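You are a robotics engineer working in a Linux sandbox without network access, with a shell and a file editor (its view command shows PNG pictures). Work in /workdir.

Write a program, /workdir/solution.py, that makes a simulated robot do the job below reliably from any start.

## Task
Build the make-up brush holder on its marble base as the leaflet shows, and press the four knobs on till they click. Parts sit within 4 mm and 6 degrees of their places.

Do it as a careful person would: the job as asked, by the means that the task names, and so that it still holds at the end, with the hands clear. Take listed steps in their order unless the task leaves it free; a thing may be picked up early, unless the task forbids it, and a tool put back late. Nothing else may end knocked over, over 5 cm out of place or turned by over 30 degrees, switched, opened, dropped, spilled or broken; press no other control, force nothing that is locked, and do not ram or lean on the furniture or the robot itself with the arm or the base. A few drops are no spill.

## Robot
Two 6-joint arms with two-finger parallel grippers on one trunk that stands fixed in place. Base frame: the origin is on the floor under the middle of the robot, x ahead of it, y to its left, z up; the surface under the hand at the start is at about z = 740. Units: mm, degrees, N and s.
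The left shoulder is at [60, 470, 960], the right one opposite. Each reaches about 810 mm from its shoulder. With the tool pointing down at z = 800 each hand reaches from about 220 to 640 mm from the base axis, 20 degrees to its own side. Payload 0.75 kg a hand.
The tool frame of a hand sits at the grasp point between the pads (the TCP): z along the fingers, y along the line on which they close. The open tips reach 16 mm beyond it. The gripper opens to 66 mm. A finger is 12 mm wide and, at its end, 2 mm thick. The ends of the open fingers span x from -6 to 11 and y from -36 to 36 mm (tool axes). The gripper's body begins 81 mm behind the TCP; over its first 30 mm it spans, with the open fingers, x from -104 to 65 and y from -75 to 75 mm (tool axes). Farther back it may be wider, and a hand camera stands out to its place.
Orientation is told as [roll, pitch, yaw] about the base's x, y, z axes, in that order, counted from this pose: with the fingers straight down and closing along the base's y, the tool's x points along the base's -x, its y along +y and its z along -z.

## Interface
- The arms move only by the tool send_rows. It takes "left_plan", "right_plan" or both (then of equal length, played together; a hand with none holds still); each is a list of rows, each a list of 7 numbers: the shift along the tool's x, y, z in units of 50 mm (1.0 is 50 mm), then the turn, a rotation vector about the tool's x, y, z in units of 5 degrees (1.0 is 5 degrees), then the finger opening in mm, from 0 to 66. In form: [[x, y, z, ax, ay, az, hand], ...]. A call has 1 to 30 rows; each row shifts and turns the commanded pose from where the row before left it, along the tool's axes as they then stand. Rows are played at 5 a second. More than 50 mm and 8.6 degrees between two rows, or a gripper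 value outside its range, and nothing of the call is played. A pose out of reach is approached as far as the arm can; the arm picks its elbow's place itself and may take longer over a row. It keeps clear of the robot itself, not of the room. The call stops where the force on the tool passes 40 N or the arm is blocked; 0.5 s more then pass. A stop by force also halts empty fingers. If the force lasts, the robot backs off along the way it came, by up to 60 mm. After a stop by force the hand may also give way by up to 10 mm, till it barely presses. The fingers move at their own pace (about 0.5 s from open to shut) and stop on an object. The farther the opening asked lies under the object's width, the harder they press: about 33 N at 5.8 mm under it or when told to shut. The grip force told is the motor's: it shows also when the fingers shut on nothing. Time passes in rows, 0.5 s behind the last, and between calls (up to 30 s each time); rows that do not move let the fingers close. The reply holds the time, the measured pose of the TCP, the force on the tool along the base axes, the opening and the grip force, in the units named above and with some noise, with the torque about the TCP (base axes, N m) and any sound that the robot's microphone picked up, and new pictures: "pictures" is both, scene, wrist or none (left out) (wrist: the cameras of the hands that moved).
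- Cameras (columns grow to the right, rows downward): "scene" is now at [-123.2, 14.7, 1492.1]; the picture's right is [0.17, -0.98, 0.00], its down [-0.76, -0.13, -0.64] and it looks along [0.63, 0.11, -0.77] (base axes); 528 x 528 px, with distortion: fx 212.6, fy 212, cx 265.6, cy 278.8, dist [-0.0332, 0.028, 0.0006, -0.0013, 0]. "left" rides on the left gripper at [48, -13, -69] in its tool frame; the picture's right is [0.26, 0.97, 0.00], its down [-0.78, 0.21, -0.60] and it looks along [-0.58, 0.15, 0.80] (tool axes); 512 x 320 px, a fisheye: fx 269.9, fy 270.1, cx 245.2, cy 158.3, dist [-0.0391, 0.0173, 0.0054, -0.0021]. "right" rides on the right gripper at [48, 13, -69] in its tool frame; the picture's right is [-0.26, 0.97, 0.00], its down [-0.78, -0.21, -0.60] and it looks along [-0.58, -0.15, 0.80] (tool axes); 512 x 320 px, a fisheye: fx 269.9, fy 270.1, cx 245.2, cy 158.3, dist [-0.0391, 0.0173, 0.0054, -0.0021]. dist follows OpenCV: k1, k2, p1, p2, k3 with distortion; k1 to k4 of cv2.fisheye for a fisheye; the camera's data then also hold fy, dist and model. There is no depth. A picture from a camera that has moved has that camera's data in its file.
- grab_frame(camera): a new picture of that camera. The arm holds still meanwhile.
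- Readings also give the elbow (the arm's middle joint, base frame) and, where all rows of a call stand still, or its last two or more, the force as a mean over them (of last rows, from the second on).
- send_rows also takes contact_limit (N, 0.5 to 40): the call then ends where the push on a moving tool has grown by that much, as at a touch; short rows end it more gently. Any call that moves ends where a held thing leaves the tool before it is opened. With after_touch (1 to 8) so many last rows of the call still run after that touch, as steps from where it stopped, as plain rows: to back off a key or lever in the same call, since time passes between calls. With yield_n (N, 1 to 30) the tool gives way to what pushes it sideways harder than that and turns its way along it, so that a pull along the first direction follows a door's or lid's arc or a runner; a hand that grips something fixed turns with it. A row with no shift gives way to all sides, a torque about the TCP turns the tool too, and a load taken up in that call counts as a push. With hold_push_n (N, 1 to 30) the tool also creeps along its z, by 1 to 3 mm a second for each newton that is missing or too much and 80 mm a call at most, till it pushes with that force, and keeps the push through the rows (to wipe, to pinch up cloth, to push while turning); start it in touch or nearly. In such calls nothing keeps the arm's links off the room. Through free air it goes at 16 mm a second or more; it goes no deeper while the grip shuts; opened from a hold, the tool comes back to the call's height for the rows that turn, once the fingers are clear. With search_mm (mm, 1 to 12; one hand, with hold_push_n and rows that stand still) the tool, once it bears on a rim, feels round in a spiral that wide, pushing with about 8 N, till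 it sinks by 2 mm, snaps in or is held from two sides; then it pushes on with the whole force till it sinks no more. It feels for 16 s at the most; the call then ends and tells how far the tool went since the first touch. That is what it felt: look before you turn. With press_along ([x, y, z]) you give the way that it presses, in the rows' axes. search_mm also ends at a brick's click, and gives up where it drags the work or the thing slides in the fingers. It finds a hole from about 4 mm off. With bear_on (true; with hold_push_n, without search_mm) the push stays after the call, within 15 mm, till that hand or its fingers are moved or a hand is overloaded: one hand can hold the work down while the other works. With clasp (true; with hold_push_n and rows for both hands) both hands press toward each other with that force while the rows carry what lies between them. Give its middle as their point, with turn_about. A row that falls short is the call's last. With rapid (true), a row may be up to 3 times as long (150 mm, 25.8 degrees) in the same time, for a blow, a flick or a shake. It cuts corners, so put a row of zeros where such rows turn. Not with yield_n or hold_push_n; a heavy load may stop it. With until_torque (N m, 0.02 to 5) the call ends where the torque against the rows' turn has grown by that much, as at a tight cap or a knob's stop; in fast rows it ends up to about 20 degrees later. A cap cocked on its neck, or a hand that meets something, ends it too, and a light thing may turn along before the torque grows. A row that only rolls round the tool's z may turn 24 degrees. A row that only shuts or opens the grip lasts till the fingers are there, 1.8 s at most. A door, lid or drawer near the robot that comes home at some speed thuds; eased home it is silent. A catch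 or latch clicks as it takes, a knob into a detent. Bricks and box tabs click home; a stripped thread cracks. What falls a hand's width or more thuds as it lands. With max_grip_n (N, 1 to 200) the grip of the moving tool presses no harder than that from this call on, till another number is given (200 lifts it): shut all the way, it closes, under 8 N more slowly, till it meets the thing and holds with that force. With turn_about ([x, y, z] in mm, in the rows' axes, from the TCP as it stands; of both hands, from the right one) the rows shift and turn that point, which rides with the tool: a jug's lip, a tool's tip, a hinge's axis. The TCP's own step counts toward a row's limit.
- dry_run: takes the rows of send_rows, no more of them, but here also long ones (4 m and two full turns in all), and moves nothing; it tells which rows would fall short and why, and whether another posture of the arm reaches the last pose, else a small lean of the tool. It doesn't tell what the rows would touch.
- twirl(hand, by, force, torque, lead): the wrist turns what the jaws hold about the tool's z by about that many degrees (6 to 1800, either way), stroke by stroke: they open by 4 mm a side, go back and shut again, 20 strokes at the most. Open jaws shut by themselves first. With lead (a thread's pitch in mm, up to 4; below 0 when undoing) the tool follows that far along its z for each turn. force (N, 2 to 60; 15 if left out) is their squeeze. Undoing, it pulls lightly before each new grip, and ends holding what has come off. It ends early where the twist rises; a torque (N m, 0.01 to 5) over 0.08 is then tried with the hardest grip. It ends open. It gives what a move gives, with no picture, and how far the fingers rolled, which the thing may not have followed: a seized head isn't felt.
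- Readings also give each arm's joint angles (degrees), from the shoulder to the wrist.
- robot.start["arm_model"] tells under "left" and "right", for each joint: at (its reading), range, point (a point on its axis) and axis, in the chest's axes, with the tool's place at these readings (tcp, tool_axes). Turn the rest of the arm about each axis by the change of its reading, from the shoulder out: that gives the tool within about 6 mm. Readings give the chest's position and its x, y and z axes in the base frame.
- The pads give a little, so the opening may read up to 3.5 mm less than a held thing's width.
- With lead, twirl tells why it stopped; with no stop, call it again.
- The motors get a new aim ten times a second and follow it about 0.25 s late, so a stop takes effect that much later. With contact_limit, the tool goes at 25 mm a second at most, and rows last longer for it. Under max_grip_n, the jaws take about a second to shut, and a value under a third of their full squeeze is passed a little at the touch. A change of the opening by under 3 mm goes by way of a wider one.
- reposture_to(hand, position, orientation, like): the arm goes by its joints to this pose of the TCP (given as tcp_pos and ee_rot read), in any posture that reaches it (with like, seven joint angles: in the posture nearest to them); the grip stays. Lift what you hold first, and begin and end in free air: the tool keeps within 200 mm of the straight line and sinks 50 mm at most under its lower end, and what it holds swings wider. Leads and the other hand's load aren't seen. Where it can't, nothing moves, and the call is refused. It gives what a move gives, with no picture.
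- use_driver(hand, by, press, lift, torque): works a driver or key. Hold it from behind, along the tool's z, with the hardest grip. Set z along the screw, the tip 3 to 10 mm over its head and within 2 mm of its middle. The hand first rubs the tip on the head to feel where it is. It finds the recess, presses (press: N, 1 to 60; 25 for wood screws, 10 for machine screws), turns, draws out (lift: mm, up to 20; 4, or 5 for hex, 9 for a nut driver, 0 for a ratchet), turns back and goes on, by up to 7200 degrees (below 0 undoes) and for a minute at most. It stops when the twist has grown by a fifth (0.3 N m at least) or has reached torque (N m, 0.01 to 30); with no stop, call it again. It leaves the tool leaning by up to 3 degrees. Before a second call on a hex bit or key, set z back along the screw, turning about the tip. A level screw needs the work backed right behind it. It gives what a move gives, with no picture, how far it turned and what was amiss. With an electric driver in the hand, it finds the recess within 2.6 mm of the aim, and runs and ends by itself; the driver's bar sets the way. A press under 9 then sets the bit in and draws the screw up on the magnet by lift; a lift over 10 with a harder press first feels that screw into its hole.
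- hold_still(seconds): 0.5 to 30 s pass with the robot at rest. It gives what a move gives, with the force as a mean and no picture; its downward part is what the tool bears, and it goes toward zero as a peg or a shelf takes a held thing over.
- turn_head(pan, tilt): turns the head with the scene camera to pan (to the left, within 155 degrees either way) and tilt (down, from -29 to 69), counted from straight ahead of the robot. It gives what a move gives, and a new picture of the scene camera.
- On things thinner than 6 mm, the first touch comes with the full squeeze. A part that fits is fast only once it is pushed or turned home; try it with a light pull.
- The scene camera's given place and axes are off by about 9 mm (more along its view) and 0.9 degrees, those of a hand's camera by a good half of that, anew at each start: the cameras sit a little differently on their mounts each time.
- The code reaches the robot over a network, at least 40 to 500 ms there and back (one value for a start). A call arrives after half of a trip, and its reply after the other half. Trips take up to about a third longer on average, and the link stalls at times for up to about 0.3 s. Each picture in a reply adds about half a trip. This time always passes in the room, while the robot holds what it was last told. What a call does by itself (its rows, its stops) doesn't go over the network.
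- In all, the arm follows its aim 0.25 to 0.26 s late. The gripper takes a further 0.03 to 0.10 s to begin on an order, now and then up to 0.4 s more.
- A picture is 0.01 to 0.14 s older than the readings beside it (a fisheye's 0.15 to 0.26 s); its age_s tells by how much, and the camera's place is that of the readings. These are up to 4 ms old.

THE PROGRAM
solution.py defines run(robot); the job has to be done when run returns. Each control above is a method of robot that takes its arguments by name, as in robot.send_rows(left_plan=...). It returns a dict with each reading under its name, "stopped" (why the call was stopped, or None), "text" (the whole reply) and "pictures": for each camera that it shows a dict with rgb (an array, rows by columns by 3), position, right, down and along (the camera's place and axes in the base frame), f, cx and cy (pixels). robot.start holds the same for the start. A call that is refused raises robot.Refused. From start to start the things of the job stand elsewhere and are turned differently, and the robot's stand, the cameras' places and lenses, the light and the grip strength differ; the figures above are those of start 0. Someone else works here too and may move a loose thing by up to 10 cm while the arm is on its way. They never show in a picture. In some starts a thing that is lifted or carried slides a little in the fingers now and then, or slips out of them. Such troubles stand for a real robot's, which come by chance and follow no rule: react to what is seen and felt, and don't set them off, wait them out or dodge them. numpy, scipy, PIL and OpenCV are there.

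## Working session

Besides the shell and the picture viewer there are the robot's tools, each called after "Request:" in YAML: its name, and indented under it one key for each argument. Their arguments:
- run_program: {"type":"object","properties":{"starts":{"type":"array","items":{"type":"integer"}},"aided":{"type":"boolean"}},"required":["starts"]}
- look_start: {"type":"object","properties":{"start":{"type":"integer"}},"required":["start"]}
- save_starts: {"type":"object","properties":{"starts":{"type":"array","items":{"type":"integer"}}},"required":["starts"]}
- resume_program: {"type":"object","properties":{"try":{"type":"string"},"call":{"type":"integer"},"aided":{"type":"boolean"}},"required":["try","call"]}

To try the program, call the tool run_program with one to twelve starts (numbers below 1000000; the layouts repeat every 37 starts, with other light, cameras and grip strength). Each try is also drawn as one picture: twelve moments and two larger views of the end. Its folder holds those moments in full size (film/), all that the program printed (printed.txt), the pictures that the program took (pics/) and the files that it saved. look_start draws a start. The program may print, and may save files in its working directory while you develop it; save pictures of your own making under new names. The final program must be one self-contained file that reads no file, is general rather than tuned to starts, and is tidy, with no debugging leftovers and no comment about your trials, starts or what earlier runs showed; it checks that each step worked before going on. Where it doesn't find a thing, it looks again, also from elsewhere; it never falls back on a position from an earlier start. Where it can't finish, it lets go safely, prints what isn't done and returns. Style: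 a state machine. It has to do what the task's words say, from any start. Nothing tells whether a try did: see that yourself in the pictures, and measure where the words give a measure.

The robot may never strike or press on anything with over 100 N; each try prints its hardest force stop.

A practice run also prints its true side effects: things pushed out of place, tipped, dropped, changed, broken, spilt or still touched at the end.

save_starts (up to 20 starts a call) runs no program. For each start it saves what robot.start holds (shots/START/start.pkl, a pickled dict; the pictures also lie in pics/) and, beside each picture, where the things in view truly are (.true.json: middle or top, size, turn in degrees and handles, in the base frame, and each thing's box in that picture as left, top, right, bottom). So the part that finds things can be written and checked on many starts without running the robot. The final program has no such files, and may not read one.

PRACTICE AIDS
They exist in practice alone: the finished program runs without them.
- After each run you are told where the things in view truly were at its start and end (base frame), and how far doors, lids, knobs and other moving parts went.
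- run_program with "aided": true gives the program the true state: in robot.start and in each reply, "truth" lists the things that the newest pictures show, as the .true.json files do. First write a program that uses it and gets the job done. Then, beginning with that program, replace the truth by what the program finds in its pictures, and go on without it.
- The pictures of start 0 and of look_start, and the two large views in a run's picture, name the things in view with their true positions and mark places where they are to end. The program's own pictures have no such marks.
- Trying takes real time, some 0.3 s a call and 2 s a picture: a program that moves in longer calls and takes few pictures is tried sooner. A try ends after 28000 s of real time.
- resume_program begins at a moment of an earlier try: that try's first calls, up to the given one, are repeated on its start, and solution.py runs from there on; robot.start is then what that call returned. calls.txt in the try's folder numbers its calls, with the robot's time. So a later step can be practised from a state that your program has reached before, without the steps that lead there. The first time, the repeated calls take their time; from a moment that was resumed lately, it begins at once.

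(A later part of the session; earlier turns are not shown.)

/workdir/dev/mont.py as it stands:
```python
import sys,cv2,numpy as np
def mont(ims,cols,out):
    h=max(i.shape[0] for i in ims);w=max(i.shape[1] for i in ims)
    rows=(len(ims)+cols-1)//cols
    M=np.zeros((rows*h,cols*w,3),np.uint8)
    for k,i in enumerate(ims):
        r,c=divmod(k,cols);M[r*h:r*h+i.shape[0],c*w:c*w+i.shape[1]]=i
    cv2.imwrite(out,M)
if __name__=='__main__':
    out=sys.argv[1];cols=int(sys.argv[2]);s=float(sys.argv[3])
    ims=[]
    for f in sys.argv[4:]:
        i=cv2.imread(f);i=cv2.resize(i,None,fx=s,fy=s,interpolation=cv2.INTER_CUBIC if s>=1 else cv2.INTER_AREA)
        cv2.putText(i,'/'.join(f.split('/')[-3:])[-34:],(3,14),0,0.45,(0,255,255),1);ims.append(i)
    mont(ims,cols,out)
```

View /workdir/tmp/a.png

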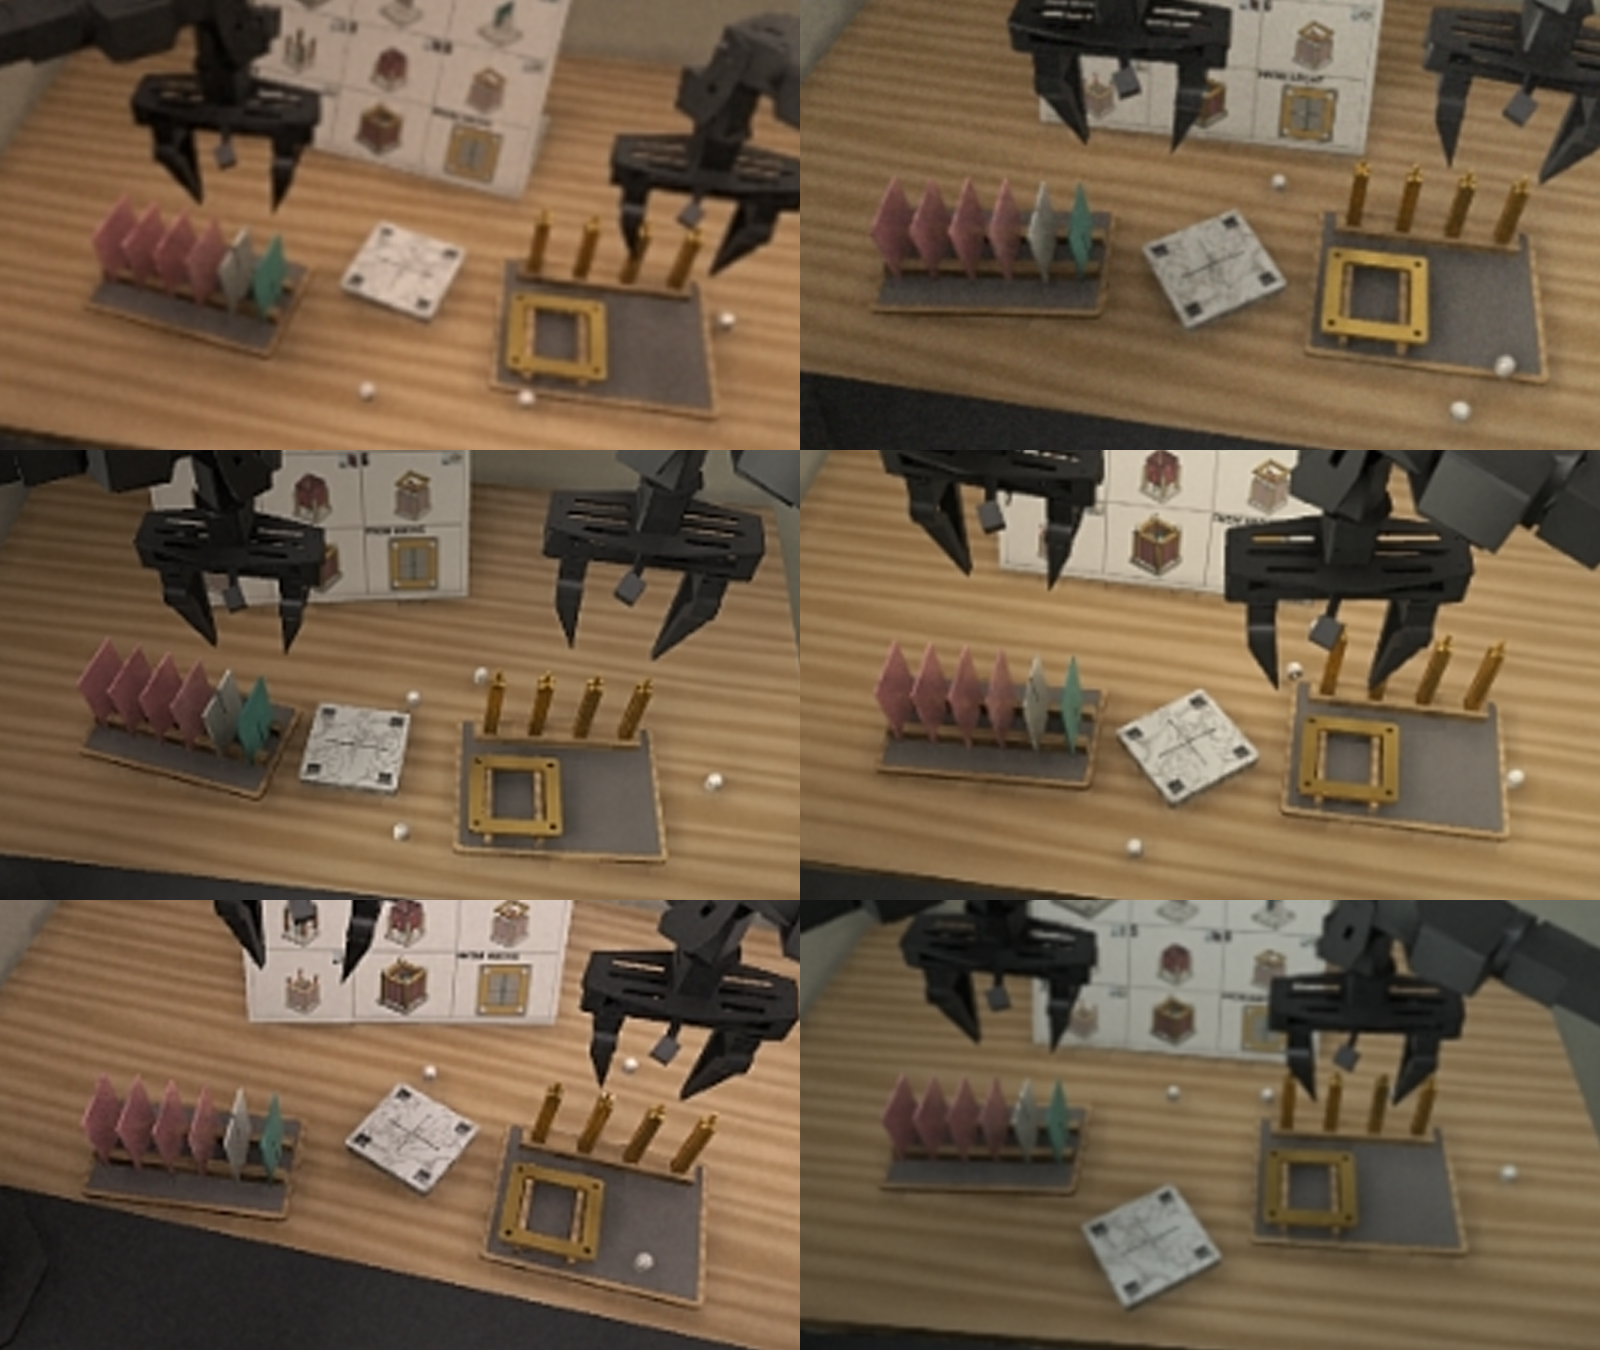

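```bash
cd /workdir; cat > dev/lib0.py <<'E'
import numpy as np, pickle, time
from scipy.spatial.transform import Rotation as Rot
R0=np.diag([-1.,1,-1])
def rpy(r,p,y): return Rot.from_euler('xyz',[r,p,y],degrees=True).as_matrix()@R0
def to_rpy(R): return Rot.from_matrix(R@R0).as_euler('xyz',degrees=True)
def pose(r,h): return np.array(r[h+'_tcp_pos'],float),rpy(*r[h+'_ee_rot'])
def rows(p0,Ra,p1,Rb,w,step=40,astep=7,n=None):
    rv=Rot.from_matrix(Ra.T@Rb).as_rotvec()
    if n is None: n=int(max(1,np.ceil(np.linalg.norm(p1-p0)/step),np.ceil(np.degrees(np.linalg.norm(rv))/astep)))
    out=[];R=Ra
    for i in range(n):
        out.append([*(R.T@(p1-p0)/n/50),*(np.degrees(rv)/n/5),w])
        R=R@Rot.from_rotvec(rv/n).as_matrix()
    return [[float(v) for v in r] for r in out]
def look_R(d,up=(0,0,1)):
    pass
class X:
    def __init__(s,robot):
        s.r=robot;s.last=robot.start;s.w={'left':66,'right':66};s.log=[]
    def go(s,h,p,R,w=None,pics=None,**k):
        if w is not None:s.w[h]=w
        p0,Ra=pose(s.last,h)
        pl=rows(p0,Ra,np.array(p,float),R,s.w[h])
        while pl:
            a={h+'_plan':pl[:30]};pl=pl[30:]
            if pics and not pl:a['pictures']=pics
            s.last=s.r.send_rows(**a,**k)
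        print(h,'want',np.round(p,1),np.round(to_rpy(R),1),'got',s.last[h+'_tcp_pos'],s.last[h+'_ee_rot'],s.last[h+'_ft_force'],s.last['stopped'],s.last['t'])
        return s.last
    def shot(s,c,tag):
        r=s.r.grab_frame(camera=c);s.log.append((tag,c,r));return r
    def save(s): pickle.dump(s.log,open('log.pkl','wb'))
E
cat dev/lib0.py > solution.py; cat >> solution.py <<'E'
def run(robot):
    x=X(robot)
    print(robot.start.get('truth'))
    x.go('right',[400,-300,1020],rpy(0,0,0))
    r=x.go('left',[450,120,1000],rpy(0,0,0));print(r['text'])
    r=x.shot('left','a');print(r['text'],r.keys())
    for p,pi in (([520,120,980],-15),([580,120,940],-25),([620,200,920],-25),([620,120,920],-25),([620,40,920],-25),([600,200,850],-25),([600,120,850],-25),([600,40,850],-25)):
        x.go('left',p,rpy(0,pi,0));x.shot('left','leaf')
    x.go('left',[450,120,1000],rpy(0,0,0))
    for p in ([490,76,900],[500,76,850],[500,76,800]):
        x.go('left',p,rpy(0,0,0));x.shot('left','base')
    x.go('left',[450,120,1000],rpy(0,0,0))
    x.go('left',[430,240,900],rpy(0,0,0));x.shot('left','rack')
    x.go('left',[440,140,900],rpy(0,0,80));x.shot('left','rack')
    x.go('left',[440,140,830],rpy(0,0,80));x.shot('left','rack')
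    x.go('left',[440,140,930],rpy(0,0,80))
    x.go('left',[400,300,1000],rpy(0,0,0))
    for p in ([400,-110,900],[420,-110,820],[420,-220,900],[470,-193,850],[480,-193,920],[520,-193,900],[460,-310,820],[480,-310,780]):
        if p[1]==-310 and p[2]==820: x.go('right',[460,-310,920],rpy(0,0,0))
        x.go('right',p,rpy(0,0,0));x.shot('right','post')
    x.go('right',[460,-310,920],rpy(0,0,0))
    x.shot('scene','end')
    x.save()
E
```

```text
(no output)
```

Request:
run_program:
  starts: [0]
  aided: true

```text
start 0: the program ran to its end; ended at 45 s after 54 calls; force stops 1, the hardest at 40 N; side effects: none; picture: runs/003_start0/film.png
truly, at the start (base frame, mm): marble base middle [515.0, 76.0, 748.0], turned -106.0 degrees; pink pane middle [472.0, 420.0, 795.0], turned -9.0 degrees; pink pane middle [466.0, 381.0, 795.0], turned -9.0 degrees; pink pane middle [459.0, 341.0, 795.0], turned -9.0 degrees; pink pane middle [453.0, 302.0, 795.0], turned -9.0 degrees; white divider middle [447.0, 262.0, 793.0], turned -9.0 degrees; teal divider middle [441.0, 223.0, 793.0], turned -9.0 degrees; grooved post middle [535.0, -81.0, 808.0], turned -90.0 degrees; grooved post middle [535.0, -137.0, 808.0], turned -90.0 degrees; grooved post middle [535.0, -193.0, 808.0], turned -90.0 degrees; grooved post middle [535.0, -249.0, 808.0], turned -90.0 degrees; top frame middle [435.0, -110.0, 764.0], turned -90.0 degrees; pearl knob middle [681.0, -201.0, 749.0], turned -51.0 degrees; pearl knob middle [498.0, -310.0, 749.0], turned 68.0 degrees; pearl knob middle [336.0, 92.0, 749.0], turned -127.0 degrees; pearl knob middle [353.0, -81.0, 749.0], turned -77.0 degrees
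truly, at the end (base frame, mm): marble base middle [515.0, 76.0, 748.0], turned -106.0 degrees; pink pane middle [472.0, 420.0, 795.0], turned -9.0 degrees; pink pane middle [466.0, 381.0, 795.0], turned -9.0 degrees; pink pane middle [459.0, 341.0, 795.0], turned -9.0 degrees; pink pane middle [453.0, 302.0, 795.0], turned -9.0 degrees; white divider middle [447.0, 262.0, 793.0], turned -9.0 degrees; teal divider middle [441.0, 223.0, 793.0], turned -9.0 degrees; grooved post middle [535.0, -81.0, 808.0], turned -90.0 degrees; grooved post middle [535.0, -137.0, 808.0], turned -90.0 degrees; grooved post middle [535.0, -193.0, 808.0], turned -90.0 degrees; grooved post middle [535.0, -249.0, 808.0], turned -90.0 degrees; top frame middle [435.0, -110.0, 764.0], turned -90.0 degrees; pearl knob middle [681.0, -201.0, 749.0], turned -51.0 degrees; pearl knob middle [498.0, -310.0, 749.0], turned 68.0 degrees; pearl knob middle [336.0, 92.0, 749.0], turned -127.0 degrees; pearl knob middle [353.0, -81.0, 749.0], turned -77.0 degrees
] [-13.3, 10.9, 0.2] None 12.2
left want [600  40 850] [  0. -25.   0.] got [599.5, 75.9, 855.7] [-0.2, -25.8, -0.1] [-11.0, 9.0, 0.3] None 13.5
left want [ 450  120 1000] [0. 0. 0.] got [568.3, 88.2, 848.8] [2.2, -18.1, -0.6] [-12.5, 10.6, 0.8] stopped in row 3 (left hand): the force on the tool passed its limit at 40 N (the readings are from after the stop); the commanded pose is now the measured one 14.8
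left want [490  76 900] [0. 0. 0.] got [494.1, 76.9, 884.1] [0.5, -0.5, -0.6] [17.9, -16.1, -1.1] None 16.0
left want [500  76 850] [0. 0. 0.] got [499.3, 73.9, 869.4] [-0.8, -0.7, 0.3] [-0.1, -0.9, 3.7] None 17.0
left want [500  76 800] [0. 0. 0.] got [498.9, 74.0, 801.1] [-0.3, 0.0, 0.3] [0.5, -0.2, 4.2] None 18.2
left want [ 450  120 1000] [0. 0. 0.] got [452.9, 123.1, 981.3] [1.1, 1.5, -0.2] [6.1, -5.7, -3.4] None 20.2
left want [430 240 900] [0. 0. 0.] got [430.1, 238.5, 903.7] [-0.1, 0.0, 0.3] [11.2, -6.6, -1.9] None 21.6
left want [440 140 900] [ 0.  0. 80.] got [439.7, 141.9, 910.0] [-1.5, 0.4, 79.3] [-9.4, 7.4, -1.5] None 24.7
left want [440 140 830] [ 0.  0. 80.] got [442.0, 136.9, 832.6] [-0.2, 0.1, 80.3] [0.9, -0.3, 3.6] None 26.3
left want [440 140 930] [ 0.  0. 80.] got [437.5, 141.3, 911.5] [1.5, -0.9, 80.3] [2.3, -2.1, -5.8] None 27.6
left want [ 400  300 1000] [0. 0. 0.] got [402.2, 300.0, 1006.9] [-0.8, -0.6, -0.2] [9.7, -4.7, 0.0] None 30.6
right want [ 400 -110  900] [0. 0. 0.] got [397.0, -112.1, 901.2] [-0.4, 0.2, 0.1] [-8.6, -8.9, 0.1] None 32.4
right want [ 420 -110  820] [0. 0. 0.] got [421.5, -108.0, 821.2] [-0.1, -0.1, -0.1] [-8.4, -7.6, 2.7] None 33.8
right want [ 420 -220  900] [0. 0. 0.] got [426.0, -219.0, 893.1] [0.0, -0.1, -0.2] [10.2, 6.8, -2.2] None 35.4
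right want [ 470 -193  850] [0. 0. 0.] got [464.5, -196.3, 856.3] [0.2, -0.3, 0.0] [-10.0, -6.8, 0.3] None 36.6
right want [ 480 -193  920] [0. 0. 0.] got [480.3, -190.7, 914.4] [-0.2, 0.3, 0.0] [-8.8, -5.1, -3.1] None 37.7
right want [ 520 -193  900] [0. 0. 0.] got [518.6, -193.3, 904.3] [0.1, 0.0, 0.0] [-14.2, -8.1, -1.6] None 38.9
right want [ 460 -310  920] [0. 0. 0.] got [465.4, -308.1, 912.3] [-0.1, 0.8, 0.1] [12.3, 4.8, -0.3] None 40.5
right want [ 460 -310  820] [0. 0. 0.] got [463.1, -309.6, 830.5] [0.6, -1.3, 0.3] [1.6, 0.5, 3.8] None 41.7
right want [ 480 -310  780] [0. 0. 0.] got [473.7, -312.0, 777.1] [-0.1, 0.6, -0.1] [-9.0, -2.6, 2.2] None 42.8
right want [ 460 -310  920] [0. 0. 0.] got [460.8, -311.2, 906.7] [-0.4, 1.3, 0.0] [0.0, -0.7, -6.2] None 44.4
```

```bash
cd /workdir/runs/003_start0; ls . pics film; cut -c1-250 printed.txt | head -75; head -20 calls.txt | cut -c1-200
```

```text
.:
calls.txt
film
film.png
log.pkl
pics
printed.txt
solution.py

film:
00_0s.png
01_5s.png
02_11s.png
03_16s.png
04_22s.png
05_28s.png
06_28s.png
07_34s.png
08_39s.png
09_44s.png
10_44s.png
11_45s.png

pics:
000_left.json
000_left.png
000_right.json
000_right.png
000_scene.json
000_scene.png
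003_left.json
003_left.png
005_left.json
005_left.png
008_left.json
008_left.png
010_left.json
010_left.png
012_left.json
012_left.png
014_left.json
014_left.png
017_left.json
017_left.png
019_left.json
019_left.png
021_left.json
021_left.png
025_left.json
025_left.png
027_left.json
027_left.png
029_left.json
029_left.png
033_left.json
033_left.png
035_left.json
035_left.png
037_left.json
037_left.png
042_right.json
042_right.png
045_right.json
045_right.png
047_right.json
047_right.png
049_right.json
049_right.png
051_right.json
051_right.png
054_right.json
054_right.png
057_right.json
057_right.png
059_right.json
059_right.png
062_scene.json
062_scene.png
[{'name': 'marble base', 'centre': [515.0, 76.0, 748.0], 'size': [120.0, 120.0, 17.0], 'yaw': -106.0, 'tilt': 0, 'foot_top_z': [740.0, 757.0]}, {'name': 'pink pane', 'centre': [472.0, 420.0, 795.0], 'size': [79.0, 3.0, 83.0], 'yaw': -9.0, 'tilt': 1, 
right want [ 400 -300 1020] [0. 0. 0.] got [403.7, -300.4, 1016.9] [0.0, 0.3, 0.0] [10.2, 5.9, 1.3] None 1.4
left want [ 450  120 1000] [0. 0. 0.] got [451.1, 122.9, 1001.2] [0.0, 0.0, -0.3] [-11.6, 9.6, -4.6] None 2.8
t: 2.8
left_tcp_pos: [451.1, 122.9, 1001.2]
left_ee_rot: [0.0, 0.0, -0.3]
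left_ft_force: [-11.6, 9.6, -4.6]
left_ft_torque: [-0.19, -0.05, -0.06]
left_width: 65.9
left_gripper_force: 0.0
left_joint angles: [41.6, 36.1, 0.0, 47.4, 0.1, 96.5, 41.3]
left_elbow: [228.0, 321.1, 1167.1]
right_tcp_pos: [403.2, -300.5, 1016.9]
right_ee_rot: [0.0, 0.4, 0.1]
right_ft_force: [9.0, 4.0, -0.3]
right_ft_torque: [0.04, -0.29, -0.01]
right_width: 65.9
right_gripper_force: 0.0
right_joint angles: [26.2, 5.2, 0.0, 91.9, 0.2, 83.3, 26.0]
right_elbow: [137.0, -431.7, 1252.8]
left joints allow a turn about the tool's z of: [210.0, -130.0]
chest position: [0.0, -0.1, 959.9]
chest axes: [[1.0, 0.0, 0.0], [0.0, 1.0, 0.0], [0.0, 0.0, 1.0]]
head pan, tilt: [9.9, 50.1]
taken dict_keys(['stopped', 'text', 'taken', 'truth', 'pictures'])
left want [520 120 980] [  0. -15.   0.] got [516.5, 117.0, 979.1] [0.2, -14.4, 0.2] [-12.6, 10.1, -3.4] None 4.1
left want [580 120 940] [  0. -25.   0.] got [581.9, 122.1, 940.5] [-0.1, -24.9, 0.2] [-12.5, 11.1, -1.8] None 5.3
left want [620 200 920] [  0. -25.   0.] got [623.3, 201.1, 904.3] [0.5, -24.0, 0.1] [18.7, -11.0, -1.4] None 6.7
left want [620 120 920] [  0. -25.   0.] got [616.9, 117.4, 933.8] [-0.5, -26.2, -0.3] [-9.0, 6.4, -1.1] None 8.3
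left want [620  40 920] [  0. -25.   0.] got [617.7, 116.9, 936.9] [-0.8, -26.5, -0.1] [-6.3, 5.0, -0.2] None 9.2
left want [600 200 850] [  0. -25.   0.] got [598.1, 201.0, 833.3] [0.9, -23.5, -0.1] [15.5, -9.9, -4.9] None 10.9
left want [600 120 850] [  0. -25.   0.] got [598.7, 117.4, 867.6] [-0.7, -26.3, -0.5] [-13.3, 10.9, 0.2] None 12.2
left want [600  40 850] [  0. -25.   0.] got [599.5, 75.9, 855.7] [-0.2, -25.8, -0.1] [-11.0, 9.0, 0.3] None 13.5
left want [ 450  120 1000] [0. 0. 0.] got [568.3, 88.2, 848.8] [2.2, -18.1, -0.6] [-12.5, 10.6, 0.8] stopped in row 3 (left hand): the force on the tool passed its limit at 40 N (the readings are from after the stop); the commanded pose is now the me
left want [490  76 900] [0. 0. 0.] got [494.1, 76.9, 884.1] [0.5, -0.5, -0.6] [17.9, -16.1, -1.1] None 16.0
left want [500  76 850] [0. 0. 0.] got [499.3, 73.9, 869.4] [-0.8, -0.7, 0.3] [-0.1, -0.9, 3.7] None 17.0
left want [500  76 800] [0. 0. 0.] got [498.9, 74.0, 801.1] [-0.3, 0.0, 0.3] [0.5, -0.2, 4.2] None 18.2
left want [ 450  120 1000] [0. 0. 0.] got [452.9, 123.1, 981.3] [1.1, 1.5, -0.2] [6.1, -5.7, -3.4] None 20.2
left want [430 240 900] [0. 0. 0.] got [430.1, 238.5, 903.7] [-0.1, 0.0, 0.3] [11.2, -6.6, -1.9] None 21.6
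left want [440 140 900] [ 0.  0. 80.] got [439.7, 141.9, 910.0] [-1.5, 0.4, 79.3] [-9.4, 7.4, -1.5] None 24.7
left want [440 140 830] [ 0.  0. 80.] got [442.0, 136.9, 832.6] [-0.2, 0.1, 80.3] [0.9, -0.3, 3.6] None 26.3
left want [440 140 930] [ 0.  0. 80.] got [437.5, 141.3, 911.5] [1.5, -0.9, 80.3] [2.3, -2.1, -5.8] None 27.6
left want [ 400  300 1000] [0. 0. 0.] got [402.2, 300.0, 1006.9] [-0.8, -0.6, -0.2] [9.7, -4.7, 0.0] None 30.6
right want [ 400 -110  900] [0. 0. 0.] got [397.0, -112.1, 901.2] [-0.4, 0.2, 0.1] [-8.6, -8.9, 0.1] None 32.4
right want [ 420 -110  820] [0. 0. 0.] got [421.5, -108.0, 821.2] [-0.1, -0.1, -0.1] [-8.4, -7.6, 2.7] None 33.8
right want [ 420 -220  900] [0. 0. 0.] got [426.0, -219.0, 893.1] [0.0, -0.1, -0.2] [10.2, 6.8, -2.2] None 35.4
right want [ 470 -193  850] [0. 0. 0.] got [464.5, -196.3, 856.3] [0.2, -0.3, 0.0] [-10.0, -6.8, 0.3] None 36.6
right want [ 480 -193  920] [0. 0. 0.] got [480.3, -190.7, 914.4] [-0.2, 0.3, 0.0] [-8.8, -5.1, -3.1] None 37.7
right want [ 520 -193  900] [0. 0. 0.] got [518.6, -193.3, 904.3] [0.1, 0.0, 0.0] [-14.2, -8.1, -1.6] None 38.9
right want [ 460 -310  920] [0. 0. 0.] got [465.4, -308.1, 912.3] [-0.1, 0.8, 0.1] [12.3, 4.8, -0.3] None 40.5
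right want [ 460 -310  820] [0. 0. 0.] got [463.1, -309.6, 830.5] [0.6, -1.3, 0.3] [1.6, 0.5, 3.8] None 41.7
right want [ 480 -310  780] [0. 0. 0.] got [473.7, -312.0, 777.1] [-0.1, 0.6, -0.1] [-9.0, -2.6, 2.2] None 42.8
right want [ 460 -310  920] [0. 0. 0.] got [460.8, -311.2, 906.7] [-0.4, 1.3, 0.0] [0.0, -0.7, -6.2] None 44.4
1 1.4 s send_rows
2 2.8 s send_rows
3 2.9 s grab_frame
4 4.1 s send_rows
5 4.2 s grab_frame
6 5.3 s send_rows
7 5.4 s grab_frame
8 6.7 s send_rows
9 6.9 s grab_frame
10 8.3 s send_rows
11 8.4 s grab_frame
12 9.2 s send_rows
13 9.3 s grab_frame
14 10.9 s send_rows
15 11.0 s grab_frame
16 12.2 s send_rows
17 12.3 s grab_frame
18 13.5 s send_rows
19 13.6 s grab_frame
20 14.8 s send_rows
```

View /workdir/runs/003_start0/film.png

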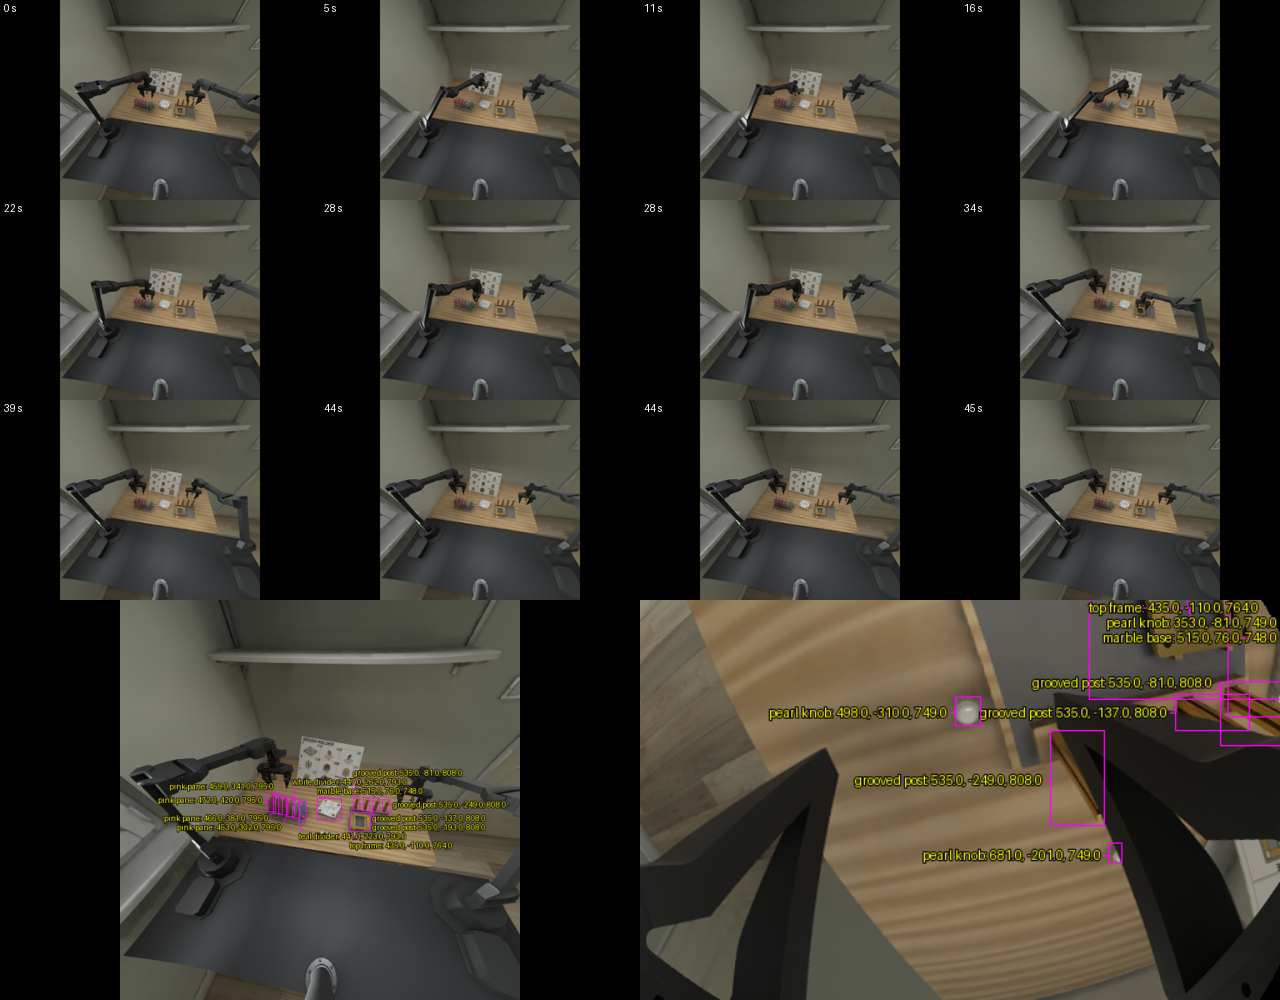

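```bash
cd /workdir; cat > dev/view.py <<'E'
import sys,cv2,numpy as np
from mont import mont
out=sys.argv[1];cols=int(sys.argv[2]);s=float(sys.argv[3])
ims=[]
for f in sys.argv[4:]:
    i=cv2.imread(f)
    if 'scene' not in f:i=i[::-1,::-1]
    i=cv2.resize(i,None,fx=s,fy=s,interpolation=cv2.INTER_CUBIC if s>=1 else cv2.INTER_AREA)
    cv2.putText(i,f.split('/')[-1],(3,14),0,0.45,(0,255,255),1);ims.append(i)
mont(ims,cols,out)
E
P=runs/003_start0/pics; python dev/view.py tmp/a.png 2 1.8 $P/008_left.png $P/010_left.png $P/012_left.png $P/017_left.png $P/019_left.png $P/021_left.png
```

```text
(no output)
```

View /workdir/tmp/a.png

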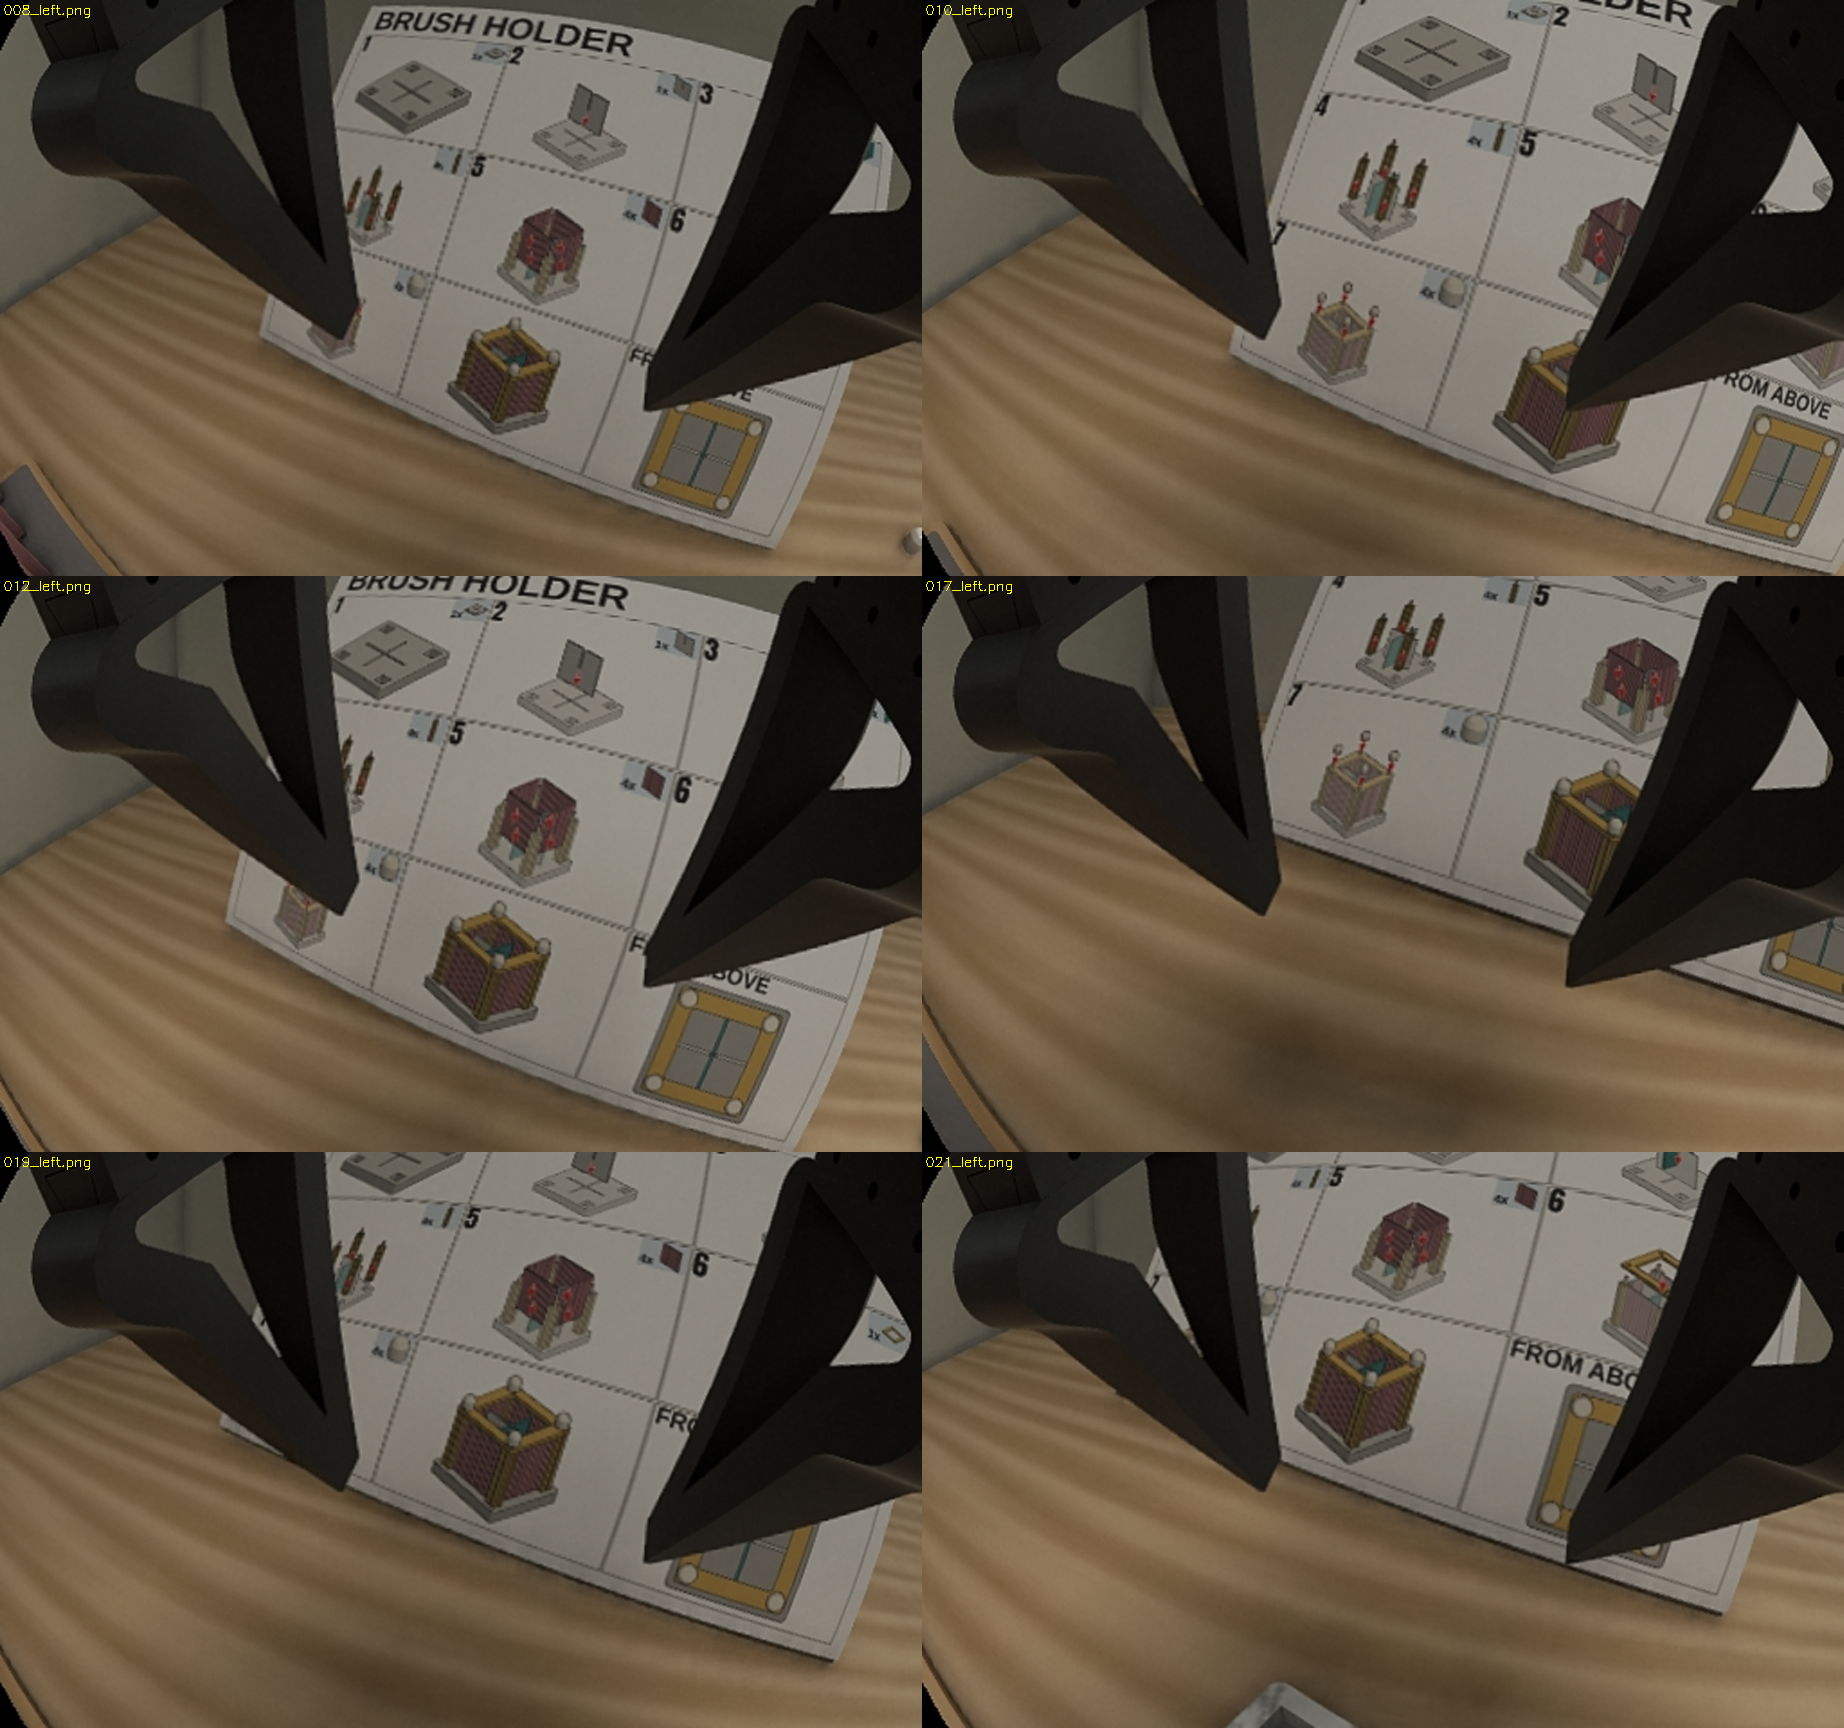

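```bash
cd /workdir; P=runs/003_start0/pics; python dev/view.py tmp/a.png 2 1.8 $P/025_left.png $P/027_left.png $P/029_left.png $P/033_left.png $P/035_left.png $P/037_left.png;  python dev/view.py tmp/b.png 2 1.8 $P/042_right.png $P/045_right.png $P/049_right.png $P/051_right.png $P/054_right.png $P/059_right.png
```

```text
(no output)
```

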